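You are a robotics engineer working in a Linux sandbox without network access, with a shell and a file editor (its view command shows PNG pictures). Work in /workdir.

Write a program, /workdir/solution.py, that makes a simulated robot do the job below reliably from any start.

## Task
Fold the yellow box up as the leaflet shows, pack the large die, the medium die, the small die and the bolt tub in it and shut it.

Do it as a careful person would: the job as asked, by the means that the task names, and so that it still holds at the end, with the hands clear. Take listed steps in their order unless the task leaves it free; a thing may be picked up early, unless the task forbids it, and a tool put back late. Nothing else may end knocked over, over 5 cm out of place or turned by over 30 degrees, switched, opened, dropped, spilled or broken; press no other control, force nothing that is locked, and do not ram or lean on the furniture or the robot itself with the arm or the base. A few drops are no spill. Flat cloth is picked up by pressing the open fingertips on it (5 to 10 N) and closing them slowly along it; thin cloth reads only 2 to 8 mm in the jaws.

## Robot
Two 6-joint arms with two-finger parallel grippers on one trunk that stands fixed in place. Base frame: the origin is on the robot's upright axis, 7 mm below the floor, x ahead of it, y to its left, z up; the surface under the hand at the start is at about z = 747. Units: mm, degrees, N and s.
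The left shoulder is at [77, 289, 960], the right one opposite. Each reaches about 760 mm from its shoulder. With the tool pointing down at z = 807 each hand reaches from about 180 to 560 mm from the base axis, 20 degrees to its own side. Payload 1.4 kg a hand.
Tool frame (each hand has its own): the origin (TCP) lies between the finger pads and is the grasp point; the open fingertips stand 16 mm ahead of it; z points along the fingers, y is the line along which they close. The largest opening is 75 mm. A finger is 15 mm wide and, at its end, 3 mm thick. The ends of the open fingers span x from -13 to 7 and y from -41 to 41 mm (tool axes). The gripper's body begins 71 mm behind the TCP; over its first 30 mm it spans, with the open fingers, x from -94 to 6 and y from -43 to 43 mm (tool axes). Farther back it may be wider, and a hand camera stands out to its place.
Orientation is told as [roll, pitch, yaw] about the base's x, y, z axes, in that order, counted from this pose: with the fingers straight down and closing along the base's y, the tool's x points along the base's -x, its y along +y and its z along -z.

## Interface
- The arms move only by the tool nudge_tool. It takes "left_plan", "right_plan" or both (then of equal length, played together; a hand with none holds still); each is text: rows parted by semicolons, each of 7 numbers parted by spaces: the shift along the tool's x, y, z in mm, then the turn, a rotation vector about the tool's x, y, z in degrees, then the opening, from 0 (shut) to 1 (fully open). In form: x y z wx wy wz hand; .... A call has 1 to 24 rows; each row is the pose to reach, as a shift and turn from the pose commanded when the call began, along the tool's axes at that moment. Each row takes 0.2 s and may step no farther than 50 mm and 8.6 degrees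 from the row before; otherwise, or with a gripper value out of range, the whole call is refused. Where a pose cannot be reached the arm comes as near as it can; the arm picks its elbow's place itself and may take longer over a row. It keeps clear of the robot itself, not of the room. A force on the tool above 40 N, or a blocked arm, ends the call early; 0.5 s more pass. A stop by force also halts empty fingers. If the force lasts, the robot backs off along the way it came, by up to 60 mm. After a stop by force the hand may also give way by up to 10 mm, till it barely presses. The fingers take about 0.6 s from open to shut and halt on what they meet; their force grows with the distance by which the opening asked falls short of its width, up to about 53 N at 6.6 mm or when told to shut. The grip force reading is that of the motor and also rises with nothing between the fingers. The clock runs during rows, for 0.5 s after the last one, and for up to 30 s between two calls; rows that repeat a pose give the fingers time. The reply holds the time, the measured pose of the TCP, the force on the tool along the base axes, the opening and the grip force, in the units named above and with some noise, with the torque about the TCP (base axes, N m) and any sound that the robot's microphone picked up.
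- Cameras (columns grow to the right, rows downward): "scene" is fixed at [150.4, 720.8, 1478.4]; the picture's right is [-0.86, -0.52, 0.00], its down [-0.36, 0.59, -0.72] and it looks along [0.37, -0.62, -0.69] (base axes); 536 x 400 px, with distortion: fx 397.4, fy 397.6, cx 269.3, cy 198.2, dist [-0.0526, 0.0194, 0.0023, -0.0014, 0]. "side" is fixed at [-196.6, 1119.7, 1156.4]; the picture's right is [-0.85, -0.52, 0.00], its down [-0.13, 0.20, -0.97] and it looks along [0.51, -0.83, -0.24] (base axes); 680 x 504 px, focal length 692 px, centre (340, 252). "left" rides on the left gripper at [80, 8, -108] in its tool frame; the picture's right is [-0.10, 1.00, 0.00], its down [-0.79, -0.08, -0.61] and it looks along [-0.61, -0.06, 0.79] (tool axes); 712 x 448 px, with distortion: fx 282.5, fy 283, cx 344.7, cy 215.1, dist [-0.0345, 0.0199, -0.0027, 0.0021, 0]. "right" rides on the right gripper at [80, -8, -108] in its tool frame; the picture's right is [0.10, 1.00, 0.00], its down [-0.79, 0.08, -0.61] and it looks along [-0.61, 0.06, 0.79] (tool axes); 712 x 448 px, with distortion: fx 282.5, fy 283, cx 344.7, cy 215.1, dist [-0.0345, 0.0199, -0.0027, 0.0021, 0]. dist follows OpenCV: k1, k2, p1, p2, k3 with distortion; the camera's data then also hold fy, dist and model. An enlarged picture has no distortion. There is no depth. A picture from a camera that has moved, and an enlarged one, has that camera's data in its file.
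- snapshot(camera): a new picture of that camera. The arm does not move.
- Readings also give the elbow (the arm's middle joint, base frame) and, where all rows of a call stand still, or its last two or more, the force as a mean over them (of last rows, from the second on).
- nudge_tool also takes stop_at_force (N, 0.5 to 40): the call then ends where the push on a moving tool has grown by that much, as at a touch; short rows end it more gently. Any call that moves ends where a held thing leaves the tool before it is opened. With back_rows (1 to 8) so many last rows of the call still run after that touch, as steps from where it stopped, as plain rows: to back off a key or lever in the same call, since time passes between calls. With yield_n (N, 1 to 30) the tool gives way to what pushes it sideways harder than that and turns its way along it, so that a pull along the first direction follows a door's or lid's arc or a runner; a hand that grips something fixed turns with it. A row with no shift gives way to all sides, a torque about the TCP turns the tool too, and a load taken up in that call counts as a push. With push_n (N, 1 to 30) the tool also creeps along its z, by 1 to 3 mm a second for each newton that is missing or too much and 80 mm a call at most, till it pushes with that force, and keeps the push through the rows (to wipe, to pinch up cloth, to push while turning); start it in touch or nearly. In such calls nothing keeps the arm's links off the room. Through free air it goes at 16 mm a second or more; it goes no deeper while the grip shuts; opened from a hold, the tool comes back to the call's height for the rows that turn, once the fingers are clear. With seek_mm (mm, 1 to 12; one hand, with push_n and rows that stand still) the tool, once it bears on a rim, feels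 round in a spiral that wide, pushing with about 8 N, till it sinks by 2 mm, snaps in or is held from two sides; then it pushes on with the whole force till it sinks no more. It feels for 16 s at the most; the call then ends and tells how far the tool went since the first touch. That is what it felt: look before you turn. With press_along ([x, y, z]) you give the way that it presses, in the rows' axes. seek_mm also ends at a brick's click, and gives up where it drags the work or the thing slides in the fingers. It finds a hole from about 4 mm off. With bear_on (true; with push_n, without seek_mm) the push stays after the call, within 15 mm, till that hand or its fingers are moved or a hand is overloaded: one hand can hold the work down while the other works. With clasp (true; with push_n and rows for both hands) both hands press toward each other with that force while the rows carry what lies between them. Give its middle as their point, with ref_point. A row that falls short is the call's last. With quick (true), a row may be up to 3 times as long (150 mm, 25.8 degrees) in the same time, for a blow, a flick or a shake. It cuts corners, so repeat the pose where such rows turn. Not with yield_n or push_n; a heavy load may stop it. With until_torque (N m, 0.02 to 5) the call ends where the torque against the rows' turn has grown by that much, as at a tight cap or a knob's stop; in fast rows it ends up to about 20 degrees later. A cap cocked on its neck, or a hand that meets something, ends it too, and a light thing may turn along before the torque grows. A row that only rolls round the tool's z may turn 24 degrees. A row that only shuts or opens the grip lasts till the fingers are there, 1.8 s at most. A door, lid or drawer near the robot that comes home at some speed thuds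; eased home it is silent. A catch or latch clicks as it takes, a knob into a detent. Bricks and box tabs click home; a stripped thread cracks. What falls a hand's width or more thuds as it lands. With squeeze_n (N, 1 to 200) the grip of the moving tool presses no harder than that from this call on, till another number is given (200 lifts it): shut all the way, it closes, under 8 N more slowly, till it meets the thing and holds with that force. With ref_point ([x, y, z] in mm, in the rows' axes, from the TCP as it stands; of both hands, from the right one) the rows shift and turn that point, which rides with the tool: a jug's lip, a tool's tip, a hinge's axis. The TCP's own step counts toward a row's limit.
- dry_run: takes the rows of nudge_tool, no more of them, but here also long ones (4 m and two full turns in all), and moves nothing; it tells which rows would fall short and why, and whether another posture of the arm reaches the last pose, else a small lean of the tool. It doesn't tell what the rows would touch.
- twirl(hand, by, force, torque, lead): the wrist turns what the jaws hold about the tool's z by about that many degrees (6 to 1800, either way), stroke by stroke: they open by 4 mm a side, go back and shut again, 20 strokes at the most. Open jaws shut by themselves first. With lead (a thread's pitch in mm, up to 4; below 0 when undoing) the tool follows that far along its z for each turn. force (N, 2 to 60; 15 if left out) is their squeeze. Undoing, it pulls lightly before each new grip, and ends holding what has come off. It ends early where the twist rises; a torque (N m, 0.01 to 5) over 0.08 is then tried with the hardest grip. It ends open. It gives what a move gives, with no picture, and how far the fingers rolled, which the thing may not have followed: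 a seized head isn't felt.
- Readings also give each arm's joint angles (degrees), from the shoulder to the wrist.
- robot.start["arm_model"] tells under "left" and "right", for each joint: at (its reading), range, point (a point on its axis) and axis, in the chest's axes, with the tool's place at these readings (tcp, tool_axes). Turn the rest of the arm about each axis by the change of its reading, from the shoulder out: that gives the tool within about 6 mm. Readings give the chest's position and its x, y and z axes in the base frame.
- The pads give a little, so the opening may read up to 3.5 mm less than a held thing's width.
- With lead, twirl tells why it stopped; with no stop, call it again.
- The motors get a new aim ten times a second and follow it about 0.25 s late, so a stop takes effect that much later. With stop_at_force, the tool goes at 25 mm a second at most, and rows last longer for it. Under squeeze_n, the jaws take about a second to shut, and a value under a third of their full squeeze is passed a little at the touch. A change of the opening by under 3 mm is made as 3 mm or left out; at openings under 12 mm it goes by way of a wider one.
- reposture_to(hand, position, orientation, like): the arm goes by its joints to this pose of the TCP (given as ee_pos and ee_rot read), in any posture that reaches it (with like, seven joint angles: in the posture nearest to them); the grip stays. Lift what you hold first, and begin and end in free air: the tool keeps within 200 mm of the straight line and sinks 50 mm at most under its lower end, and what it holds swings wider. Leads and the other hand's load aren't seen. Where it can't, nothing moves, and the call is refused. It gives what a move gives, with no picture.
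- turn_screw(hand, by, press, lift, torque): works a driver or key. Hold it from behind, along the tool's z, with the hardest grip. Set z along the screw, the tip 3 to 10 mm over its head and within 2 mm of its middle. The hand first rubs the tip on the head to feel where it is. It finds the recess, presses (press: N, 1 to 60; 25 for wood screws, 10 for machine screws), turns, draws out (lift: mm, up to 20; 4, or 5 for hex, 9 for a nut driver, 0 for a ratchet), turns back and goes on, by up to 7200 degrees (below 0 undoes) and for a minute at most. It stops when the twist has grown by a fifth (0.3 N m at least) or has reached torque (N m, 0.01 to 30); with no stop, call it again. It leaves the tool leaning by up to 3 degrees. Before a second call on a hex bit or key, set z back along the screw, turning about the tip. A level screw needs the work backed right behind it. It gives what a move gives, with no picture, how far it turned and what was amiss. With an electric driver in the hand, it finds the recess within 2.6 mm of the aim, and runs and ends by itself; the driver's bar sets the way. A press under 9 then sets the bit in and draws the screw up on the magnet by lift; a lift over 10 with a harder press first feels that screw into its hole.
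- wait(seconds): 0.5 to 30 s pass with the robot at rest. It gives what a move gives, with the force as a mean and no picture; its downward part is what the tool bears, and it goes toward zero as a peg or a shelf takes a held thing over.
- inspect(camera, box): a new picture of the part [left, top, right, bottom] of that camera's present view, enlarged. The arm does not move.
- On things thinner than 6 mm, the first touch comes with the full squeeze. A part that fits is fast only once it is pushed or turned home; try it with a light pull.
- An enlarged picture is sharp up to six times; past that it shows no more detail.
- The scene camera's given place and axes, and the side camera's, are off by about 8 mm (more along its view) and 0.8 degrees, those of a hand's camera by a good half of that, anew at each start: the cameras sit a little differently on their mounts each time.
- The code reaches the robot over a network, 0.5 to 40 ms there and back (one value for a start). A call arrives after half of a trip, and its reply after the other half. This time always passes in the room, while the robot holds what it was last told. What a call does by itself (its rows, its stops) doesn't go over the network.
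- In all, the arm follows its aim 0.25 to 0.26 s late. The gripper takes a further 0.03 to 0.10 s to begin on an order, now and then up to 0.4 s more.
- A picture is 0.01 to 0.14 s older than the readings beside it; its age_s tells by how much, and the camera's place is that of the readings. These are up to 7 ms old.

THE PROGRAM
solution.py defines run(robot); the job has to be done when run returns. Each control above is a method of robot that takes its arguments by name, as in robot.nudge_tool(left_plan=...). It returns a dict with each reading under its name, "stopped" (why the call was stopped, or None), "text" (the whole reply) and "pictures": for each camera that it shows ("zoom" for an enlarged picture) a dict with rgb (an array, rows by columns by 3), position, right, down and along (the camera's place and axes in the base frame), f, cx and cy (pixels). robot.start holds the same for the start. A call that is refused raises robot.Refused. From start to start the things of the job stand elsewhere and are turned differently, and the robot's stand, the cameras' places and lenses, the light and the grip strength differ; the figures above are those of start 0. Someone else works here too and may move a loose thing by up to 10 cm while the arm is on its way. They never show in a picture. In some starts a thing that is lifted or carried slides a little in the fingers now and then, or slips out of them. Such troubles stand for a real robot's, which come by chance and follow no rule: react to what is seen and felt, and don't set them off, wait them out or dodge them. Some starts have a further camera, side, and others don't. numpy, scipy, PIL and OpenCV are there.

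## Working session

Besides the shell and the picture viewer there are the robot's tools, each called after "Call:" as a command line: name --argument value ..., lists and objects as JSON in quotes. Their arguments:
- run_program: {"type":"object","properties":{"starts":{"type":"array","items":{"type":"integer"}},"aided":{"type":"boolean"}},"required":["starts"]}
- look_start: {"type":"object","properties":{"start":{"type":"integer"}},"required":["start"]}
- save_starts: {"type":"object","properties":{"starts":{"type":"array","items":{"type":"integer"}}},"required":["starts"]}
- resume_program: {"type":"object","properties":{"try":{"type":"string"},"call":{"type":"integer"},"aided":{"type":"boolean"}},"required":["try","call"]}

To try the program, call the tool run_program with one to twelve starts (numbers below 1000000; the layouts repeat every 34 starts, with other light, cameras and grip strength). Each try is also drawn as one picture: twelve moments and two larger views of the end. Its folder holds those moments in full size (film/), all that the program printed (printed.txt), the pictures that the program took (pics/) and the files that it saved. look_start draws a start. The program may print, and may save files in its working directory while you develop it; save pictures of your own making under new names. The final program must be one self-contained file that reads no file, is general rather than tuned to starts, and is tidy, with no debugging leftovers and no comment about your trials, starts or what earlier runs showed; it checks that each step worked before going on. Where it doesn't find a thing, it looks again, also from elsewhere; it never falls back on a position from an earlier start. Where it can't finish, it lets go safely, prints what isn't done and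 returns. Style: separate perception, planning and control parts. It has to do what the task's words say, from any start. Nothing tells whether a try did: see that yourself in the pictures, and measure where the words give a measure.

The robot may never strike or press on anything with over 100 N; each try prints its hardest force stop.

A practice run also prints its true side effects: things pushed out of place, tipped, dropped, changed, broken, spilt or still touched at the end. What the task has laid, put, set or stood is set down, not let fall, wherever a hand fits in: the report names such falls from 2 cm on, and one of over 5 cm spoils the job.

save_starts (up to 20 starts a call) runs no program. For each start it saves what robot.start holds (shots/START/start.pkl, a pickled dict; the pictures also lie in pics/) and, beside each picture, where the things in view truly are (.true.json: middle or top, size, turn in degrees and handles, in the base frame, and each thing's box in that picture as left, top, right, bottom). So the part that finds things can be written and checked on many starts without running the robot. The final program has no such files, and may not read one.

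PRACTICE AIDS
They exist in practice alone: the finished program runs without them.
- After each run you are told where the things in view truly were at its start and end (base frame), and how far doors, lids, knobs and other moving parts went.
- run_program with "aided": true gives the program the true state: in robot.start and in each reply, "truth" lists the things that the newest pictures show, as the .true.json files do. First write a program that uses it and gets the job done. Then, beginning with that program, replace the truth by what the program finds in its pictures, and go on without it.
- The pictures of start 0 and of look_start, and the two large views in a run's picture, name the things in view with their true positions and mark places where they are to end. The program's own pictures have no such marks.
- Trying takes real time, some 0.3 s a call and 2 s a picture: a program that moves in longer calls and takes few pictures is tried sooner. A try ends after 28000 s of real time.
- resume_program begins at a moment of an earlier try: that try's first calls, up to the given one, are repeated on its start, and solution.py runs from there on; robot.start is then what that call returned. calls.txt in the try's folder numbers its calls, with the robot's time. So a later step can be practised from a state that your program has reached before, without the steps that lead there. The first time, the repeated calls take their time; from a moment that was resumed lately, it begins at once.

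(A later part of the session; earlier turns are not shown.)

```bash
cd /workdir && cat src/ctl.py src/calib.py
```

```text
import re

FRICTION_LAG = np.array([0.42, 1.45, 0.9, 1.35, 0.95, 1.05])
STIFFNESS = np.array([75.0, 75.0, 75.0, 13.0, 13.0, 10.0])
WRIST_DELAY = np.array([0, 0, 0, 0.45, 0.45, 0.45])
TIP = np.array([0.0, 0.0, 16.0])
JAWS = 75.0


class Unreachable(Exception):
    pass


class Step:
    """A waypoint: tool pose, jaw width (None keeps it), and the force (N) and torque (N m) that the fingertips exert."""

    def __init__(self, T, width=None, force=(0, 0, 0), torque=(0, 0, 0), speed=None, at=TIP):
        torque = torque + np.cross(T[:3, :3] @ (at - TIP) / 1000, force)
        self.T, self.width, self.load, self.speed = T, width, np.r_[force, torque].astype(float), speed


class Arm:
    """One arm: its calibration, where it is, and where it has been told to be."""

    def __init__(self, start, hand):
        self.hand = hand
        self.chain = Chain(start, hand)
        self.chain.low[2] = 21.0
        self.offset = np.zeros(6)
        self.base, self.flange = np.eye(4), np.eye(4)
        self.mount = self.stated_mount = inv(read_pose(start, hand)) @ View(start["pictures"][hand]).pose
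        self.lag, self.bias, self.lead = FRICTION_LAG.copy(), np.zeros(6), np.zeros(6)
        self.grip, self.load = 1.0, np.zeros(6)
        self.read(start)
        self.q_aim, self.q_cmd, self.anchored = self.q.copy(), None, False

    def read(self, reply):
        self.q = self.chain.ik(read_pose(reply, self.hand))
        self.opening = reply[self.hand + "_opening"]

    def pose_at(self, q):
        return self.base @ self.chain.fk(q + self.offset) @ self.flange

    @property
    def pose(self):
        return self.pose_at(self.q)

    @property
    def aim(self):
        return self.pose_at(self.q_aim)

    def angles(self, T):
        """Motor angles for true tool poses."""
        return self.chain.ik(inv(self.base) @ T @ inv(self.flange)) - self.offset

    def slack(self, q):
        """Degrees left to the nearest joint limit."""
        return np.minimum(q - self.chain.low, self.chain.high - q).min(-1)

    def solve(self, T, q=None, margin=2.5):
        """Motor angles within the limits for a true tool pose, and by how much they miss it."""
        q = np.clip(self.angles(T), self.chain.low + margin, self.chain.high - margin)
        distance, angle = gap(self.pose_at(q), T)
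        return q, distance + 3 * angle

    def give(self, q, load):
        """How far (degrees) the soft joints give way under a load at the fingertips."""
        T, J = self.chain.fk_jacobian(q)
        torque = load[3:] + np.cross(T[:3, :3] @ TIP / 1000, load[:3])
        return np.degrees((J[:3].T @ load[:3] / 1000 + J[3:].T @ torque) / STIFFNESS)

    def command(self, q, load, ahead):
        """The motor command that, friction and load allowed for, takes the arm on to q."""
        self.lead = np.clip(self.lead + (q - self.q_aim) / 0.15, -1, 1)
        self.q_aim, self.load = q, load
        q = q + ahead + self.bias + self.lag * self.lead + self.give(q, load)
        return np.clip(q, self.chain.low + 0.3, self.chain.high - 0.3)


class Rig:
    """Both arms, moved together along paths of true tool poses."""

    def __init__(self, robot):
        self.robot = robot
        self.left, self.right = self.arms = Arm(robot.start, "left"), Arm(robot.start, "right")
        self.sounds = []

    def take(self, reply):
        for arm in self.arms:
            arm.read(reply)
        self.reply = reply
        return reply

    def anchor(self, arm, q=None):
        """Commands an absolute pose, so that the command is known exactly."""
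        q = arm.q if q is None else q
        T = arm.chain.fk(q)
        angles = Rotation.from_matrix(T[:3, :3] @ TOOL_DOWN).as_euler("xyz", degrees=True)
        self.take(self.robot.reposture_to(hand=arm.hand, position=[float(v) for v in T[:3, 3]],
                                          orientation=[float(v) for v in angles]))
        arm.q_cmd, arm.q_aim, arm.lead, arm.anchored = q.copy(), arm.q.copy(), np.zeros(6), True

    def send(self, rows, **options):
        """Plays rows of (motor command, opening) for each arm. The jaws' slip alarm is passed over."""
        rows = {arm: list(steps) for arm, steps in rows.items()}
        while any(rows.values()):
            origins = {arm: arm.chain.fk(arm.q_cmd) for arm in rows}
            plans, played = {arm: [] for arm in rows}, []
            previous = {arm: arm.q_cmd for arm in rows}
            for k in range(len(next(iter(rows.values())))):
                gaps = [gap(arm.chain.fk(previous[arm]), arm.chain.fk(steps[k][0])) for arm, steps in rows.items()]
                parts = int(max(max(d / 45, a / 8) for d, a in gaps)) + 1
                if len(played) + parts > 24:
                    break
                played += [k] * parts
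                for arm, steps in rows.items():
                    for i in range(1, parts + 1):
                        D = inv(origins[arm]) @ arm.chain.fk(previous[arm] + (steps[k][0] - previous[arm]) * i / parts)
                        numbers = [*D[:3, 3], *np.degrees(rotvec(D[:3, :3])), steps[k][1]]
                        plans[arm].append(" ".join("%.3f" % v for v in numbers))
                    previous[arm] = steps[k][0]
            reply = self.take(self.robot.nudge_tool(**{arm.hand + "_plan": ";".join(p) for arm, p in plans.items()}, **options))
            short = [k + ": " + str(v) for k, v in reply.items() if "out of reach" in k]
            stopped = reply["stopped"] or ""
            row = re.search(r"row (\d+)", stopped)
            last = played[min(int(row.group(1)), len(played)) - 1] if row else played[-1]
            for arm, steps in rows.items():
                arm.q_cmd, arm.grip = steps[last]
                if stopped or short:
                    arm.q_cmd, arm.anchored = arm.q.copy(), False
            if short or (stopped and "left the tool" not in stopped):
                for arm in rows:
                    arm.q_aim, arm.load = arm.q.copy(), np.zeros(6)
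                raise Unreachable(stopped + str(short))
            rows = {arm: steps[last + (not stopped):] for arm, steps in rows.items()}
        return True

    def go(self, paths, speed=100.0, **options):
        """Moves each arm through its waypoints; the arms reach waypoints of the same number together."""
        paths = {arm: [s if isinstance(s, Step) else Step(s) for s in (path if isinstance(path, list) else [path])]
                 for arm, path in paths.items()}
        targets = {arm: [] for arm in paths}
        last = {arm: (arm.aim, arm.q_aim, arm.grip, arm.load) for arm in paths}
        for k in range(max(map(len, paths.values()))):
            goals = {arm: path[min(k, len(path) - 1)] for arm, path in paths.items()}
            gaps = [(*gap(last[arm][0], goal.T), np.linalg.norm((goal.load - last[arm][3])[:3])) for arm, goal in goals.items()]
            pace = min(goal.speed or speed for goal in goals.values())
            swing = max(np.abs(arm.solve(goal.T)[0] - last[arm][1])[:4].max() for arm, goal in goals.items())
            count = int(np.ceil(max(max(d / min(0.2 * pace, 32), max(a, swing) / min(0.06 * pace, 6.5), f / 4, 0.1) for d, a, f in gaps)))
            for arm, goal in goals.items():
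                T, q, grip, load = last[arm]
                new_grip = grip if goal.width is None else float(np.clip(goal.width / JAWS, 0, 1))
                for s in np.arange(1, count + 1) / count:
                    q, miss = arm.solve(blend(T, goal.T, s), q)
                    if miss > 6:
                        raise Unreachable(f"{arm.hand} hand misses {goal.T[:3, 3].round()} by {miss:.0f} at {q.round()}")
                    targets[arm].append((q, grip + s * (new_grip - grip), load + s * (goal.load - load)))
                last[arm] = (goal.T, q, new_grip, goal.load)
        return self.play(targets, **options)

    def play(self, targets, **options):
        """Plays rows of (motor angles, opening, load), with the sluggish wrist joints led a little."""
        rows = {}
        for arm, steps in targets.items():
            steps = steps + steps[-1:]
            angles = np.array([arm.q_aim] + [step[0] for step in steps + steps[-1:]])
            ahead = (angles[2:] - angles[:-2]) / 2 * WRIST_DELAY
            rows[arm] = [(arm.command(q, load, lead), grip) for (q, grip, load), lead in zip(steps, ahead)]
        return self.send(rows, **options)

    def settle(self, *arms, tolerance=1.2, rounds=4):
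        """Corrects what friction has left between the arms' aims and their readings."""
        for _ in range(rounds):
            rows = {}
            for arm in arms:
                distance, angle = gap(arm.pose @ pose(p=TIP), arm.aim @ pose(p=TIP))
                if distance > tolerance or angle > 0.8 * tolerance:
                    error = arm.q_aim - arm.q
                    lead = np.where(np.abs(error) > [0.08, 0.1, 0.12, 0.2, 0.2, 0.4], np.sign(error), 0)
                    pull = (arm.q_cmd - arm.q) * lead
                    step = 0.75 * error * np.abs(lead) + lead * np.maximum(0.72 * arm.lag - pull, 0)
                    arm.lead = np.where(lead == 0, arm.lead, lead)
                    rows[arm] = [(np.clip(arm.q_cmd + step, arm.chain.low + 0.3, arm.chain.high - 0.3), arm.grip)] * 2
            if not rows:
                return
            self.send(rows)

    def set_grip(self, grips, **options):
        self.send({arm: [(arm.q_cmd, grip)] for arm, grip in grips.items()}, **options)

    def look(self, arm):
        """The hand camera's view, with the camera where the calibration puts it."""
        view = View(self.robot.snapshot(camera=arm.hand)["pictures"][arm.hand])
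        arm.q = arm.chain.ik(view.pose @ inv(arm.stated_mount))
        view.pose = arm.pose @ arm.mount
        return view
FINGERTIP_MARKS = np.array([[5.3, -38.7, 15.5], [5.3, 38.7, 15.5]])


def calibrate_mount(rig, arm):
    """Finds where the hand camera sits, from where it sees the open fingertips."""
    view = View(rig.robot.inspect(camera=arm.hand, box=[230, 140, 460, 285])["pictures"]["zoom"])
    tips = find_fingertips(view)
    if tips is None:
        return False
    marks = FINGERTIP_MARKS + np.outer([-1, 1], [0, (arm.opening - 75) / 2, 0])

    def residual(x):
        return (view.project(marks, pose(p=x) @ arm.mount) - tips).ravel()
    shift, _ = solve_robust(residual, np.zeros(3), 50.0, np.full(3, 0.1))
    print(arm.hand, "mount", shift.round(1), residual(shift).round(1))
    if np.abs(residual(shift)).max() > 5 or np.linalg.norm(shift) > 14:
        return False
    arm.mount = pose(p=shift) @ arm.mount
    return True


def calibrate_arms(sightings, box):
    """Fits the arms' joint offsets and the box's pose to sightings (arm, motor angles, camera in the box frame)."""
    arms = list(dict.fromkeys(s[0] for s in sightings))
    spread = np.r_[[50, 50, 50, 10], np.tile([0.8, 1, 1, 2.5, 2.5, 2.5, 3, 3, 3, 0.4, 0.4, 0.4, 1.5, 1.5, 1.5], len(arms))]

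    def unpack(x):
        B = level_pose(*(box[:3, 3] + x[:3]), yaw_of(box) + x[3])
        return B, {arm: (v[:6], pose(p=v[6:9]), nudged(v[9:])) for arm, v in zip(arms, x[4:].reshape(len(arms), -1))}

    def residual(x):
        B, models = unpack(x)
        out = []
        for arm, q, camera in sightings:
            offset, base, flange = models[arm]
            D = inv(B @ camera @ inv(arm.mount)) @ base @ arm.chain.fk(q + offset) @ flange
            out.append(np.r_[D[:3, 3] / 1.5, np.degrees(rotvec(D[:3, :3])) / 0.35])
        return np.concatenate(out)
    x, _ = solve_robust(residual, np.zeros(len(spread)), 100.0, 1 / spread, 2)
    x, _ = solve_robust(residual, x, 2.0, 1 / spread, 3)
    B, models = unpack(x)
    for arm in arms:
        arm.offset, arm.base, arm.flange = models[arm]
    return B, residual(x).reshape(-1, 6)
```

```bash
cd /workdir && cat tmp/f1.py
```

```text
def hinge_frame(B,name,along=0,folds={}):
    parent,pt,ax,_=PANELS[name]
    P=B@panel_poses(folds)[parent]
    h=np.array([*ax,0.]); up=np.array([0,0,1.]); out=np.cross(up,h)
    p=np.array([*pt,1.5])+np.abs(h)*along
    return P@pose(np.array([out,-h,up]).T,p)   # x out, z up, folding turns about -y
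def hand_at(H,p,lean,flip,tip=(0,0,16),beta=0):
    """tip: (x, outward, z) in hand"""
    c=np.array([np.cos(np.radians(lean)),0,np.sin(np.radians(lean))]); z=rot(c,beta)@np.array([c[2],0,-c[0]]); y=flip*c
    R=np.array([np.cross(y,z),y,z]).T
    return H@pose(R,np.array([p[0],0,p[1]])-R@np.array([tip[0],tip[1]*flip,tip[2]]))
def un(phi):
    c,s=np.cos(np.radians(phi)),np.sin(np.radians(phi)); return np.array([c,s]),np.array([-s,c])
def two_point(H,L,phi,lean,s,flip,press=3,extra=0):
    u,n=un(phi); E=L*u-1.5*n; r=np.radians(phi-lean)
    w=min(75,(3+s*np.cos(r))/np.sin(r)+extra)
    return Step(hand_at(H,E,lean,flip,(0,w/2,16-s)),w if w>4 else 0,force=(0,0,-press))
def face(H,d,phi,flip,width=None,press=3,beta=0):
    u,n=un(phi); return Step(hand_at(H,d*u,phi-90,flip,beta=beta),width,force=(0,0,-press))
def rep(R,rig,B,H,tag,pic=True,**k):
    a=k.pop('arm',rig.left); T=inv(H)@a.pose; A=inv(H)@a.aim
    print(tag,'tip',apply(T,TIP),'dev',apply(T,TIP)-apply(A,TIP),'op',a.opening,'ff',rig.reply[a.hand+'_finger_force'],'F',H[:3,:3].T@np.array(rig.reply[a.hand+'_wrist_force']),end=' ')
    return shot(R,B,'',at=k.get('at',(-70,0,30)),size=k.get('size',100))
NAMES={'left side':'near_side','right side':'far_side','left front ear':'near_front_ear','left back ear':'near_back_ear','right front ear':'far_front_ear','right back ear':'far_back_ear','front wall':'front','wall top':'top','inner wall':'inner','back wall':'back','lid':'lid','left lid wing':'near_wing','right lid wing':'far_wing','lid flap':'flap'}
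SHORT={'near_side':'ns','far_side':'fs','near_front_ear':'nfe','near_back_ear':'nbe','far_front_ear':'ffe','far_back_ear':'fbe','near_wing':'nw','far_wing':'fw'}
class X: pass
HIDE=set()
def see(tag=None,cam='scene',zoom=None):
    r=X.R.snapshot(camera=cam) if zoom is None else X.R.inspect(camera=cam,box=zoom)
    T={t['name'].replace('yellow box ',''):t for t in r.get('truth',[])}
    if 'yellow box' in T: KEEP['B']=KEEP['M']@true_box(T)
    F=KEEP['F']=dict(KEEP.get('F',{}))
    for n,t in T.items():
        if 'now' in t: F[NAMES.get(n,n)]=t['now']
    B=KEEP['B']; X.T=T
    if tag is not None: print(tag,'#%d'%X.R.ncalls(),'box %.0f %.0f yaw %.1f'%(B[0,3],B[1,3],yaw_of(B)),'tilt',T.get('yellow box',{}).get('tilt'),' '.join('%s=%.0f'%(SHORT.get(n,n),v) for n,v in F.items() if abs(v)>1.5 and n not in HIDE))
    return B,F
def pic(tag,at=(0,0,30),size=150,cam='side'):
    v=View(dict(X.R.start['pictures'][cam],rgb=np.zeros((4,4,3),np.uint8)))
    p=apply(KEEP['B'],at); u=v.project(p); w=size*v.f[0]/np.linalg.norm(p-v.pose[:3,3])
    return see(tag,cam,[int(u[0]-w),int(u[1]-w*.75),int(u[0]+w),int(u[1]+w*.75)])
def st(a,H=None):
    H=KEEP['B'] if H is None else H
    T=inv(H)@a.pose; A=inv(H)@a.aim; r=X.rig.reply
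    return '%s tip %s dev %s op %.1f ff %.0f F %s'%(a.hand[0],apply(T,TIP),apply(T,TIP)-apply(A,TIP),a.opening,r[a.hand+'_finger_force'],H[:3,:3].T@np.array(r[a.hand+'_wrist_force']))
def begin(robot):
    X.R=Rec(robot); X.rig,k=load_state(X.R,BLOB); return X.rig,X.rig.left,X.rig.right
def up(a,h=60): return pose(p=(0,0,h))@a.aim
def best_flip(a,fn):
    c=[]
    for f in(1,-1):
        T=fn(f); q=a.q_aim.copy()
        for _ in range(3): q,m=a.solve(T,q)
        c.append((m+abs(q[5])/100,f))
    return min(c)[1]

def lean_of(a,H):
    T=inv(H)@a.pose; return np.degrees(np.arctan2(T[0,2],-T[2,2]))
def pinch_lift(a,name,L,along,f,inner=14,roll=21,press=20,squeeze=10):
    rig=X.rig; B,F=KEEP['B'],KEEP['F']; H=hinge_frame(B,name,along,F); phi=F.get(name,0)
    w=min(75,L+inner+8); lean=-np.degrees(3/w)-0.6
    P=lambda z,lean,w,force=0,width=None:Step(hand_at(H,(-inner,z),lean,f,(0,-w/2,16)),width,force=(0,0,-force))
    if apply(inv(H)@a.aim,TIP)[2]>45 or abs(apply(inv(H)@a.aim,TIP)[1])>20: rig.go({a:[up(a,30),P(50,lean,w,0,w)]},150)
    rig.go({a:P(8+L*np.sin(np.radians(phi)),lean,w,0,w)},80,squeeze_n=200); rig.settle(a,tolerance=2)
    rig.go({a:[P(1.5,lean,w),P(1.5,lean,w,press)]},25)
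    def level(need):
        nonlocal lean
        for _ in range(3):
            drop=-a.opening*np.sin(np.radians(lean_of(a,H)))
            if drop>need or phi>5: break
            lean-=1+np.degrees((need-drop)/w); rig.go({a:P(1.5,lean,w,press)},60)
        return drop
    d0=level(2.5)
    rig.go({a:[P(1.5,lean,w-k,press,0) for k in np.linspace(1,6,9)]},60,squeeze_n=squeeze)
    w=a.opening; d1=level(2.0)
    print(' ',name,'drop %.1f %.1f lean %.1f'%(d0,d1,lean),st(a,H))
    if w>25: rig.go({a:[P(1.5,roll,w,press)]},110); see('  rolled op %.0f'%a.opening)
    rig.go({a:P(1.5,roll/2,w,press/3)},80); rig.go({a:[P(1.5,roll/2,w+k,0,w+k) for k in (5,10,15)]+[P(25,0,w+15)]},80,squeeze_n=200); see('  lifted')

def two_point(H,L,phi,lean,s,flip,press=3,extra=0,beta=0,rise=0,speed=None):
    u,n=un(phi); E=L*u-1.5*n; r=np.radians(phi-lean)
    w=min(75-extra,(3+s*np.cos(r))/np.sin(r)); s-=6*abs(np.sin(np.radians(beta)))
    return Step(pose(p=rise*H[:3,2])@hand_at(H,E-s*un(lean+90)[0]-w/2*un(lean)[0],lean,flip,beta=beta),w+extra if w+extra>3.5 else 0,force=(0,0,-press),speed=speed)
class Hold:
    def __init__(s,a,H,L,f,beta,phi):
        T=inv(H)@a.pose; p=apply(T,TIP); s.a,s.L,s.f,s.beta,s.phi=a,L,f,beta,phi
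        s.d=p[2]/np.sin(np.radians(phi)); s.H=H@pose(p=(p[0]-s.d*np.cos(np.radians(phi)),p[1],0))
        s.s=L-s.d+6*abs(np.sin(np.radians(beta)))
    def at(s,phi,press=3,rise=0):
        q=face(s.H,s.d,phi,s.f,press=press,beta=s.beta); q.T=pose(p=(0,0,rise))@q.T; return q
    def turn(s,phi,speed=100,press=3):
        X.rig.go({s.a:[s.at(p,press) for p in np.linspace(s.phi,phi,int(abs(phi-s.phi)/12)+2)[1:]]},speed,squeeze_n=200); s.phi=phi
    def carry(s,H):
        A=s.at(s.phi,0,8); s.H=H
        X.rig.go({s.a:[A,s.at(s.phi,0,8)]},70,squeeze_n=200); X.rig.settle(s.a,tolerance=3); q=s.at(s.phi,1); q.speed=30; X.rig.go({s.a:q})
    def let_go(s,rest):
        lean=s.phi-90; rest=min(rest,s.phi-1)
        P=lambda p,**k:two_point(s.H,s.L,p,lean,s.s,s.f,beta=s.beta,press=0,**k)
        X.rig.go({s.a:[P(p,rise=(s.phi-p)/8,extra=10) for p in np.linspace(s.phi,rest,4)[1:]]+[P(rest,extra=20,rise=(s.phi-rest)/8),P(rest,extra=20,rise=s.s+12)]},80); see('  let go')
def grip_panel(a,name,L,along,f,s,lean=0,beta=0):
    rig=X.rig; B,F=KEEP['B'],KEEP['F']; H=hinge_frame(B,name,along,F); phi=F[name]
    s=min(s,(L*np.sin(np.radians(phi))-2.5)/np.cos(np.radians(lean)))
    P=lambda p,**k:two_point(H,L,p,lean,s,f,beta=beta,**k)
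    rig.go({a:P(phi,extra=16,press=0,rise=s+8)},120,squeeze_n=200); rig.settle(a,tolerance=2)
    rig.go({a:[P(phi,extra=14,press=0,rise=6),P(phi,extra=14,press=1,speed=20)]},50)
    path=[P(phi,extra=9),P(phi,extra=4),P(phi)]+[P(p) for p in phi+(90+lean-phi)*np.linspace(0,1,int((90+lean-phi)/4)+2)[1:]**1.4]+[P(90+lean)]*2
    widths=[q.width for q in path]
    for q,w in zip(path[3:],widths[2:]): q.width=w
    rig.go({a:path},60,squeeze_n=28)
    h=Hold(a,H,L,f,beta,90+lean); see('  gripped s=%.0f/%.0f '%(s,h.s)+st(a,H)); return h
def raise_panel(a,name,L,along,f,inner=14,need=13):
    for k in range(5):
        phi=KEEP['F'].get(name,0)
        if L*np.sin(np.radians(phi))>need: return
        pinch_lift(a,name,L,along,f,inner,roll=26 if phi<4 else 30)
    raise RuntimeError('no lift')

def cosd(a): return np.cos(np.radians(a))
def sind(a): return np.sin(np.radians(a))
def sweep(a,name,L,along,f,goal,lean=35,beta=0,press=22):
    rig=X.rig; B,F=KEEP['B'],KEEP['F']; H=hinge_frame(B,name,along,F); phi=F[name]
    d=min(L+4,75-L*cosd(phi)-11)
    def width(phi,l):
        if phi<=90+l: return d*cosd(l)+L*cosd(phi-l)+1.5
        return d*cosd(l)-(d*sind(l)*sind(phi-90-l)-1.5)/cosd(phi-90-l)
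    def P(l,w,z=1.5,force=press,**k): return Step(hand_at(H,(-d,z+6*abs(sind(beta))),l,f,(0,-w/2,16),beta),w,force=(0,0,-force),**k)
    rig.go({a:[up(a,10),P(2,75,L+15,0)]},150,squeeze_n=200); rig.settle(a,tolerance=2)
    rig.go({a:[P(2,75,10,0),P(2,75,1.5,0,speed=25),P(2,75,speed=25)]},70); print('  pinned d=%.0f'%d,st(a,H))
    path=[P(l,min(75,width(p,l))) for p,l in zip(np.linspace(phi,90+lean,9),np.linspace(2,lean,9))]
    path+=[P(lean,max(0,width(p,lean)-1)) for p in np.linspace(90+lean,goal,7)[1:]]
    rig.go({a:path},60); pic('  swept '+st(a,H),size=170)
    rig.go({a:path[::-2]+[P(2,75,1.5,0),P(2,75,L+15,0)]},80); see('  done')

def other_of(a): return X.rig.arms[a is X.rig.left]
def balls_now(a): return arm_balls(a,a.q_aim,a.grip*75)
def travel(a,T,width=None,height=110):
    rig=X.rig; z=KEEP['B'][2,3]+height
    lift=lambda T:pose(p=(0,0,max(0,z-apply(T,TIP)[2])))@T
    rig.go({a:lift(a.aim)},150)
    q0=a.q_aim.copy(); q1,m=a.solve(lift(T)); g0=a.grip; g1=g0 if width is None else width/75
    n=int(np.max(np.abs(q1-q0)/[3.5,4,4,6,6,7]))+2
    rig.play({a:[(q0+(q1-q0)*s,g0+(g1-g0)*s,np.zeros(6)) for s in np.arange(1,n+1)/n]},squeeze_n=200)
    if not a.anchored: rig.anchor(a,q1)
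def raised(without=()):
    p=box_points(KEEP['B'],KEEP['F'],without); return p[p[:,2]>KEEP['B'][2,3]+8]
def pin(a,p,away=None,force=22):
    rig=X.rig; B=KEEP['B']; tip=apply(B,(*p,3))
    paths=poses_of(ATTITUDES[:,None],tip+np.array([[0,0,0],[0,0,100.]]))
    cost=TILTS/40
    if away is not None: cost=cost-3*ATTITUDES[:,:,2]@(B[:3,:3]@-np.array([*away,0.]))
    k,c=choose(a,paths,0,cost,raised()); T=paths[k,0]; T=pose(p=(0,0,6*abs(T[2,0])))@T
    travel(a,T,0); rig.go({a:pose(p=(0,0,15))@T},120); rig.settle(a,tolerance=3)
    rig.go({a:[Step(T),Step(T,force=(0,0,-force))]},25); print('  pin cost %.1f tilt %d'%(c,TILTS[k]),st(a))
def unpin(a): X.rig.go({a:[Step(a.aim),up(a,100)]},120)
def ear_paths(name,angles,radius=40,height=30):
    B,F=KEEP['B'],KEEP['F']; side=PANELS[name][0]; sx=np.sign(PANELS[side][1][0]); sy=np.sign(PANELS[name][1][1])
    hb=hand_balls(0,'left'); hb=hb[hb[:,2]>-1]; rel=turned(ATTITUDES[:,None],hb[:,:3]-TIP)
    out=[]
    for phi in angles:
        P=B@panel_poses({**F,name:phi})[name]; n=P[:3,2]
        c=apply(P,(sx*(86.5+height),sy*(68.1+radius),0))
        out.append(poses_of(ATTITUDES,c-n*(rel@n+hb[:,3]).max(1)[:,None]))
    return np.stack(out,1)
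def push_ear(a,name,goal):
    rig=X.rig; B,F=KEEP['B'],KEEP['F']; phi=F.get(name,0)
    angles=np.linspace(phi-14,goal,10); paths=ear_paths(name,angles)
    hb=hand_balls(0,'left'); hb=hb[(hb[:,2]>-10)]; 
    dig=0
    for j in range(0,10,3):
        P=inv(B@panel_poses({**F,name:angles[j]})[name])@paths[:,j]
        dig=np.maximum(dig,(turned(P[:,None,:3,:3],hb[:,:3])[...,2]+P[:,None,2,3]+hb[:,3]).max(1))
    k,c=choose(a,paths[:,::3],0,TILTS/30+dig/12,raised((name,)),balls_now(other_of(a)),14); path=list(paths[k])
    print('  ear cost %.1f tilt %d dig %.0f'%(c,TILTS[k],dig[k]))
    travel(a,path[0],0); rig.go({a:pose(p=(0,0,30))@path[0]},120); rig.settle(a,tolerance=3)
    rig.go({a:path},60); pic('  pushed '+st(a),size=170)
    rig.go({a:path[-2:-5:-1]+[pose(p=(0,0,50))@path[-5]]},80); see('  done')

def arc_step(H,f,rad,phi,lean,w,beta=0,radial=0,down=0,tang=0,z=0,x=0,**k):
    u,n=un(phi); p=rad*u-1.5*n; F=-radial*u+tang*n
    return Step(hand_at(H,(p[0]+x,p[1]+z+6*abs(sind(beta))),lean,f,(0,w/2 if w else -2.5,16),beta),w,force=H[:3,:3]@[F[0],0,F[1]-down],**k)
def lift_edge(a,name,L,along,f,goal=75,lean=-15,beta=0,w=75,push=12):
    rig=X.rig; H=hinge_frame(KEEP['B'],name,along)
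    P=lambda rad,phi,**k:arc_step(H,f,rad,phi,lean,w,beta,**k)
    travel(a,P(L+8,0).T,w)
    rig.go({a:P(L+8,0,z=9)},100); rig.settle(a,tolerance=2)
    rig.go({a:[P(L+8,0,z=-1.5),P(L+8,0,down=6,z=-1.5),P(L,0,radial=push,down=6,z=-1.5),P(L,0,radial=push,down=12,z=-1.5)]},25)
    path=[P(L,0,radial=push,down=3)]+[P(L,p,radial=push*max(.3,1-p/70),tang=p*3/L) for p in np.linspace(10,goal,6)]
    rig.go({a:path},50); see('  lifted '+st(a,H))
    rig.go({a:[P(L,goal*.7),P(L,goal*.4),P(L,goal*.4,x=6),P(L,goal*.4,x=6,z=40)]},60); see('  done')
def push_over(a,name,L,along,f,goal,lean=-10,beta=0,k=3.0,extra=0):
    rig=X.rig; H=hinge_frame(KEEP['B'],name,along); r=L-13; phi=KEEP['F'][name]
    P=lambda rad,phi,**k:arc_step(H,f,rad,phi,lean,0,beta,**k)
    dz=-min(16,L*sind(phi)-3)
    travel(a,P(L,phi,x=12).T,0,70); rig.go({a:P(L,phi,x=12,z=5)},100); rig.settle(a,tolerance=3)
    path=[P(L,phi,x=12,z=dz)]+[P(L,p,z=dz,tang=k*(p-phi)/L) for p in np.arange(phi,80,15)]
    path+=[P(r,p,tang=min(k*p,2.4*k*(p-phi))/r+extra*np.clip((p-130)/15,0,1)) for p in np.linspace(max(90,phi),goal,6)]
    rig.go({a:path},50); pic('  folded '+st(a,H),at=(*PANELS[name][1],30))
    rig.go({a:[P(r,p) for p in np.linspace(goal,goal*.55-15,5)]},60); rig.go({a:up(a,40)}); see('  done')
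def roll_front(a,f,along=0):
    rig=X.rig; H=hinge_frame(KEEP['B'],'front',along); F=KEEP['F']
    def point(fa,b,r): return 48.1*un(fa)[0]+6.8*un(fa+b/2)[0]+r*un(fa+b)[0]-1.5*un(fa+b)[1]
    def P(p,lean,w,force=(0,0),**k): return Step(hand_at(H,p,lean,f,(0,-w/2-1,16)),w,force=H[:3,:3]@[force[0],0,force[1]],at=np.array([0,-f*(w/2+1),16]),**k)
    a0,b0=F['front'],F['top']+F['inner']; r=30
    show=lambda t:pic(t+' '+st(a,H),at=(0,-70,30),size=120)
    return H,point,P,show

def ear_paths(name,angles,radius=44,height=11):
    B,F=KEEP['B'],KEEP['F']; side=PANELS[name][0]; sx=np.sign(PANELS[side][1][0]); sy=np.sign(PANELS[name][1][1])
    hb=hand_balls(0,'left'); hb=hb[hb[:,2]>-30]
    R0=np.concatenate([ATTITUDES[TILTS<=30]]*3); spin=np.repeat([0,.4,.8],len(R0)//3); tilt=np.tile(TILTS[TILTS<=30],3)
    out=[]; high=[]
    for phi in angles:
        R=np.array([rot('z',sx*sy*(phi-30)*s) for s in (0,.4,.8)]).repeat(len(R0)//3,0)@R0
        P=B@panel_poses({**F,name:phi})[name]; n=P[:3,2]; e=P[:3,1]
        rel=turned(R[:,None],hb[:,:3]-TIP); depth=rel@n+hb[:,3]; w=np.exp((depth-depth.max(1)[:,None])/1.5); w/=w.sum(1)[:,None]
        c=apply(P,(sx*(86.5+height),sy*(68.1+radius),0))
        touch=(rel*w[...,None]).sum(1)
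        out.append(poses_of(R,c-n*depth.max(1)[:,None]-e*(touch@e)[:,None])); high.append(touch[:,2])
    return np.stack(out,1),np.stack(high,1),tilt,spin
def push_ear(a,name,goal):
    rig=X.rig; B,F=KEEP['B'],KEEP['F']; phi=F.get(name,0)
    angles=np.linspace(phi-14,goal,13); paths,high,tilt,spin=ear_paths(name,angles)
    early=high[:,(angles>5)&(angles<60)].mean(1)
    k,c=choose(a,paths[:,::3],0,tilt/30+early/5+high.mean(1)/20+spin,raised((name,)),balls_now(other_of(a)),10); path=list(paths[k])
    print('  ear cost %.1f tilt %d spin %.1f high'%(c,tilt[k],spin[k]),high[k].round())
    travel(a,path[0],0); rig.go({a:pose(p=(0,0,45))@path[0]},120); rig.settle(a,tolerance=3)
    rig.go({a:path},60); pic('  pushed '+st(a),size=170)
    rig.go({a:path[-2:-6:-1]+[pose(p=(0,0,60))@path[-6]]},80); see('  done')

def lift_edge(a,name,L,along,f,goal=75,lean=-6,beta=0,w=72,push=12):
    rig=X.rig; H=hinge_frame(KEEP['B'],name,along)
    P=lambda rad,phi,**k:arc_step(H,f,rad,phi,lean,w,beta,**k)
    travel(a,P(L+8,0).T,w)
    rig.go({a:P(L+8,0,z=9)},100); rig.settle(a,tolerance=2,rounds=2)
    rig.go({a:[P(L+8,0,z=-1.5),P(L+8,0,down=7,z=-1.5)]},25)
    rig.go({a:[P(L-1,0,radial=3,down=7,z=-1.5),P(L,0,radial=push,down=7,z=-1.5),P(L,0,radial=push,down=15,z=-1.5)]},20)
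    path=[P(L,0,radial=push),P(L,8,radial=push,speed=25)]+[P(L,p,radial=push*max(.3,1-p/70),tang=p*3/L) for p in np.linspace(16,goal,6)]
    rig.go({a:path},50); see('  lifted '+st(a,H))
    rig.go({a:[P(L,goal*.7),P(L,goal*.4),P(L,goal*.4,x=6),P(L,goal*.4,x=6,z=40)]},60); see('  done')

def pin2(a,ps,works,force=22):
    rig=X.rig; B=KEEP['B']; o=other_of(a); c,r=arm_balls(o,o.angles(np.array(works)),72); bl=(c.reshape(-1,3),np.tile(r,len(c)))
    best=(-1e9,)
    for p in ps:
        P=poses_of(ATTITUDES,apply(B,(*p,3)[:3])); qr=a.angles(P); ok=(a.slack(qr)>8)&(qr[:,2]>45)&(a.slack(a.angles(pose(p=(0,0,110))@P))>4)
        br=arm_balls(a,qr[ok],0); g=(cKDTree(raised()).query(br[0])[0]-br[1]).min(1)
        c=np.minimum(clearance(br,bl),80)-1000*(g<8)-TILTS[ok]/4-1000*(trunk_clearance(br)<15)
        if c.max()>best[0]: best=(c.max(),p,P[ok][c.argmax()])
    T=best[2]; T=pose(p=(0,0,6*abs(T[2,0])))@T
    travel(a,T,0); rig.go({a:pose(p=(0,0,15))@T},120); rig.settle(a,tolerance=3)
    rig.go({a:[Step(T),Step(T,force=(0,0,-force))]},25); print('  pin',best[:2],st(a))
def park(a):
    travel(a,pose(TOOL_DOWN,(330,450 if a.hand=="left" else -420,950)),height=200)
def works(name,along,f,L=40.1):
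    H=hinge_frame(KEEP['B'],name,along); return [pose(p=(0,0,z))@T for z in (0,100) for T in(arc_step(H,f,L+8,0,-6,72).T,arc_step(H,f,L+12,0,-10,0).T,arc_step(H,f,L,170,-10,0).T)]

def pinch2(a,name,L,along,f,roll=30,press=20,squeeze=12,beta=0,l0=-8,l1=4):
    rig=X.rig; H=hinge_frame(KEEP['B'],name,along); zb=6*abs(sind(beta))
    def P(x,z,lean,w,side,down=0,radial=0,width=None,**k):
        return Step(hand_at(H,(x,z+zb),lean,f,(0,side*w/2,16),beta),w if width is None else width,force=H[:3,:3]@[-radial,0,-down],at=np.array([0,f*side*w/2,16]),**k)
    travel(a,P(L+7,0,l0,75,1).T,75)
    rig.go({a:P(L+7,8,l0,75,1)},100); rig.settle(a,tolerance=2,rounds=2)
    rig.go({a:[P(L+7,-1.5,l0,75,1),P(L+7,-1.5,l0,75,1,4),P(L-4,-1.5,l0,75,1,4,4),P(L-4,-1.5,l0,75,1,4),P(L-4,-1.5,l0,75,1,press)]},25)
    see('  butted '+st(a,H))
    n=int((75-L-5)/3.2); ws=75-3.2*np.arange(1,n+1); path=[]
    for w,l in zip(ws,np.linspace(l0,l1,n)): path+=[P(L-4-w/2,0,l,w,0,press)]*2
    rig.go({a:path},100,squeeze_n=squeeze); w=a.opening; see('  closed '+st(a,H))
    x=apply(inv(H)@a.pose,(0,-f*w/2,16))[0]
    rig.go({a:[P(x,1.5,l1,w,-1,press,width=w-8),P(x,1.5,roll,w,-1,press,width=w-12)]},60); see('  rolled '+st(a,H))
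    rig.go({a:P(x,1.5,roll/2,w,-1,press/3,width=w-8)},80); rig.go({a:[P(x,1.5,roll/2,w+k,-1) for k in (5,10,15)]+[P(x,25,0,w+15,-1)]},80,squeeze_n=200); see('  lifted')

def pinch2(a,name,L,along,f,roll=30,press=24,squeeze=12,beta=0,w=None):
    rig=X.rig; H=hinge_frame(KEEP['B'],name,along); zb=6*abs(sind(beta)); w=w or min(72,L+26)
    def P(x,z,lean,w,side,down=0,width=None,at=None,**k):
        return Step(hand_at(H,(x,z+zb),lean,f,(0,side*w/2,16),beta),w if width is None else width,force=(0,0,-down),at=np.array([0,f*(side if at is None else at)*w/2,16]),**k)
    def centre():
        r=rig.reply; F=H[:3,:3].T@r[a.hand+'_wrist_force']; return (H[:3,1]@r[a.hand+'_torque']*1000+16*F[0])/max(F[2],8)/a.opening
    lean=-7; x=L+7
    travel(a,P(x,0,lean,w,1).T,w)
    rig.go({a:P(x,8,lean,w,1)},100); rig.settle(a,tolerance=2,rounds=2)
    rig.go({a:[P(x,-1.5,lean,w,1),P(x,-1.5,lean,w,1,press)]},25); log=['%.2f'%(centre()+.5)]
    x-=w; lean=-4.5; held=False
    for k in range(24):
        rig.go({a:[P(x,1.5,lean,w,-1,press,at=0)]},100,squeeze_n=squeeze); share=centre()+.5; log.append('%.1f/%.0f:%.2f'%(lean,a.opening,share))
        if rig.reply[a.hand+'_finger_force']>squeeze*.7 and a.opening>w+2: held=True; break
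        lean+=np.clip(2*(.6-share),-1,1)
        if .3<share<.85: lean+=np.degrees(3/w-3/(w-3.2)); w-=3.2
        if w<L-3: break
    print('  ',*log); w=a.opening; see('  closed '+st(a,H))
    rig.go({a:[P(x,1.5,lean+3,w,-1,press,width=w-8),P(x,1.5,roll,w,-1,press,width=w-10)]},60); see('  rolled '+st(a,H))
    rig.go({a:P(x,1.5,roll/2,w,-1,press/3,width=w-8)},80); rig.go({a:[P(x,1.5,roll/2,w+k,-1) for k in (5,10,15)]+[P(x,25,0,w+15,-1)]},80,squeeze_n=200); see('  lifted')
def sweep2(a,name,L,along,f,goal,lean=35,beta=0,press=24):
    rig=X.rig; B,F=KEEP['B'],KEEP['F']; H=hinge_frame(B,name,along,F); phi=F[name]
    d=min(L+5,75-L*cosd(phi)-9)
    def width(phi,l):
        if phi<=90+l: return d*cosd(l)+L*cosd(phi-l)+1.5
        return d*cosd(l)-(d*sind(l)*sind(phi-90-l)-1.5)/cosd(phi-90-l)
    def P(l,w,z=1.5,force=press,**k): return Step(hand_at(H,(-d,z+6*abs(sind(beta))),l,f,(0,-w/2,16),beta),w,force=(0,0,-force),at=np.array([0,-f*w/2,16]),**k)
    l0=np.clip(np.degrees((L*sind(phi)-18)/75),0,12)
    travel(a,P(l0,75).T,75,70); rig.go({a:P(l0,75,L*sind(phi)+8,0)},150,squeeze_n=200); rig.settle(a,tolerance=2)
    rig.go({a:[P(l0,75,10,0),P(l0,75,1.5,0,speed=25),P(l0,75,speed=25)]},70); print('  pinned d=%.0f'%d,st(a,H))
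    top=min(goal,90+lean)
    path=[P(l,min(75,width(p,l))) for p,l in zip(np.linspace(phi,top,9),np.linspace(l0,lean,9))]
    if goal>top: path+=[P(lean,max(0,width(p,lean)-1)) for p in np.linspace(top,min(goal,160),5)[1:]]
    if goal>160: path+=[P(20,18),P(8,18),P(4,18)]
    rig.go({a:path},60); pic('  swept '+st(a,H),at=(0,200,20),size=170)
    rig.go({a:path[::-2]+[P(l0,75,1.5,0),P(l0,75,L+15,0)]},80); see('  done')

def bend(a,name,L,along,f,goal=180,lean=35,beta=0,press=24,squeeze=13):
    rig=X.rig; B,F=KEEP['B'],KEEP['F']; H=hinge_frame(B,name,along); phi=F.get(name,0); zb=6*abs(sind(beta))
    flat=L*sind(phi)<4; edge=L*cosd(phi)+1.5
    d=min(20 if flat else L+5,75-edge-8); w=min(75,d+edge+(7 if flat else 12))
    def P(l,w,z=1.5,down=press,width=None,at=-1,**k):
        return Step(hand_at(H,(-d,z+zb),l,f,(0,-w/2,16),beta),w if width is None else width,force=(0,0,-down),at=np.array([0,f*at*w/2,16]),**k)
    def share():
        r=rig.reply; F=H[:3,:3].T@r[a.hand+'_wrist_force']; return .5+(H[:3,1]@r[a.hand+'_torque']*1000+16*F[0])/max(F[2],8)/a.opening
    def width(phi,l):
        if phi<=90+l: return d*cosd(l)+L*cosd(phi-l)+1.5
        return d*cosd(l)-(d*sind(l)*sind(phi-90-l)-1.5)/cosd(phi-90-l)
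    l=-7 if flat else np.interp(phi,[5,20,60,90],[-1,1,2,15]); z=w*sind(7)-1.5 if flat else -1
    travel(a,P(l,w).T,w,70); rig.go({a:P(l,w,z+max(10,L*sind(phi)+5),0)},120); rig.settle(a,tolerance=2,rounds=2)
    rig.go({a:[P(l,w,z+8,0),P(l,w,z-1,0,speed=25),P(l,w,z,at=1 if flat else -1,speed=25)]},70); log=['%.2f'%share()]
    if flat:
        for l in np.arange(-5,2,.7):
            rig.go({a:P(l,w,at=0)}); log.append('%.1f:%.2f'%(l,share()))
            if share()>.4: break
    print('  d=%.0f'%d,*log,st(a,H))
    rig.go({a:[P(l-.3,w-k,width=max(0,d+edge-14),at=-.3) for k in (2,4,6,7,7,7)]},squeeze_n=squeeze); w0=a.opening; see('  closed %.2f '%share()+st(a,H))
    s=max(1.5,L*sind(phi-l)-d*sind(l)); path=[]; least=max(0,width(min(goal,160),lean))
    for m in np.linspace(l,lean,8)[1:]:
        k=(s+d*sind(m))/L; wm=max(least,width(m+np.degrees(np.arcsin(k)) if k<.85 else m+90,m)); path.append(P(m,wm,width=max(least,wm-10)))
    rig.go({a:path},60); see('  rolled '+st(a,H))
    if k>.7:
        rig.go({a:[P(lean,v) for v in np.linspace(wm,least,6)[1:]]},60); see('  swept '+st(a,H))
        if goal>160 and a.opening<least+5: rig.go({a:[P(20,18),P(6,18,at=0)]},60); see('  pressed '+st(a,H)); rig.go({a:P(25,18)},80); lean=25
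    rig.go({a:[P(lean,v,down=press*(1-t),width=v+3) for v,t in zip(np.linspace(a.opening,72,6),np.linspace(0,1,6))]+[P(lean,75,20,0),P(0,75,L+15,0)]},90,squeeze_n=200); see('  done')

def ear_pose(name,phi,f,h=28,r=43,side=None):
    B,F=KEEP['B'],KEEP['F']; s=PANELS[name][0]; sx=np.sign(PANELS[s][1][0]); sy=np.sign(PANELS[name][1][1])
    P=B@panel_poses({s:side or F[s],name:phi})[name]; z=np.array([-sx,0,0.]); x=np.array([0,f*sy,0.]); R=np.array([x,np.cross(z,x),z]).T
    return P@pose(R,np.array([sx*(86.5+h),sy*(68.1+r),1.5])-R@TIP)
def turn_ear(a,name,goal=168):
    rig=X.rig; F=KEEP['F']; phi=F.get(name,0); angles=np.linspace(phi,goal,17); best=(-1,); ob=balls_now(other_of(a))
    for f in(-1,1):
        T=np.array([ear_pose(name,p,f) for p in angles]); q=a.angles(T); ok=(a.slack(q)>5)&(clearance(arm_balls(a,q,20),ob)>40)
        n=len(ok) if ok.all() else ok.argmin(); print('  ear',f,n,q[[0,8,-1]][:,[2,5]].round().tolist(),clearance(arm_balls(a,q,20),ob).min().round())
        if n>best[0]: best=(n,f,T[:n])
    n,f,T=best
    travel(a,T[0],30,80); rig.go({a:pose(p=(0,0,32))@T[0]},100); rig.settle(a,tolerance=2)
    rig.go({a:T[0]},50); rig.settle(a,tolerance=2,rounds=2); rig.set_grip({a:0},squeeze_n=20); see('  gripped '+st(a))
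    rig.go({a:list(T[1:])},80); pic('  turned '+st(a),cam='scene')
    back=min(angles[n-1],.61*angles[n-1]+8); Ts=[ear_pose(name,p,f) for p in np.linspace(angles[n-1],back,6)]
    rig.go({a:Ts[1:]+[Step(Ts[-1],w) for w in(10,20,30)]+[pose(p=(0,0,40))@Ts[-1]]},80,squeeze_n=200); see('  done')

def lift_lid(a,f=1,goal=55):
    rig=X.rig; B,F=KEEP['B'],KEEP['F']
    def T(b,d=22):
        H=hinge_frame(B,'flap',0,{'back':b}); return hand_at(H,d*un(F['flap']-b/3)[0],F['flap']-b/3-90,f)
    travel(a,T(0),30,80); rig.go({a:T(0,55)},100); rig.settle(a,tolerance=2); rig.go({a:T(0)},50); rig.set_grip({a:0},squeeze_n=25); see('  gripped '+st(a))
    rig.go({a:[T(b) for b in np.linspace(0,goal,8)[1:]]},80); see('  raised '+st(a))
    r=.61*goal-8
    rig.go({a:[T(b) for b in np.linspace(goal,r,4)[1:]]+[Step(T(r),w) for w in(10,20,30)]+[T(r,70)]},80,squeeze_n=200); see('  done')

def hold_front(a,along=0,beta=0,f=-1,down=12):
    rig=X.rig; H=hinge_frame(KEEP['B'],'front',along); C=lambda w,z,d=0:Step(hand_at(H,(-3.4,z),0,f,beta=beta),w,force=(0,0,-d))
    travel(a,C(35,30).T,35,80); rig.go({a:C(35,62)},100); rig.settle(a,tolerance=2); rig.go({a:C(35,25)},60); rig.set_grip({a:0},squeeze_n=30); rig.go({a:C(0,25,down)},30)
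def release(a,w=35):
    rig=X.rig; T=a.aim; rig.go({a:[Step(T)]+[Step(T,v) for v in(w/2,w,w)]+[up(a,50)]},80,squeeze_n=200)
def lift_lid(a,f=-1,goal=70,name='near_wing',b0=35):
    rig=X.rig; B,F=KEEP['B'],KEEP['F']; phi=F[name]
    def T(b,d=20):
        H=hinge_frame(B,name,200,{'back':b}); return hand_at(H,d*un(phi)[0],phi-90,f,beta=b0)
    print('  z axis',B[:3,:3].T@T(0)[:3,2],a.slack(a.angles(np.array([T(b) for b in(0,30,goal)]))),clearance(arm_balls(a,a.angles(np.array([T(b) for b in(0,30,goal)])),20),balls_now(other_of(a))))
    assert clearance(arm_balls(a,a.angles(np.array([T(b) for b in(0,30,goal)])),20),balls_now(other_of(a))).min()>30
    travel(a,T(0),30,80); rig.go({a:T(0,55)},100); rig.settle(a,tolerance=2); rig.go({a:T(0)},50); rig.set_grip({a:0},squeeze_n=25); see('  gripped '+st(a))
    rig.go({a:[T(b) for b in np.linspace(0,goal,8)[1:]]},80); pic('  raised '+st(a),(0,80,60),200,'scene')
    r=.61*goal-8
    rig.go({a:[T(b) for b in np.linspace(goal,r,4)[1:]]+[Step(T(r),w) for w in(10,20,30)]+[T(r,70)]},80,squeeze_n=200); see('  done')
```

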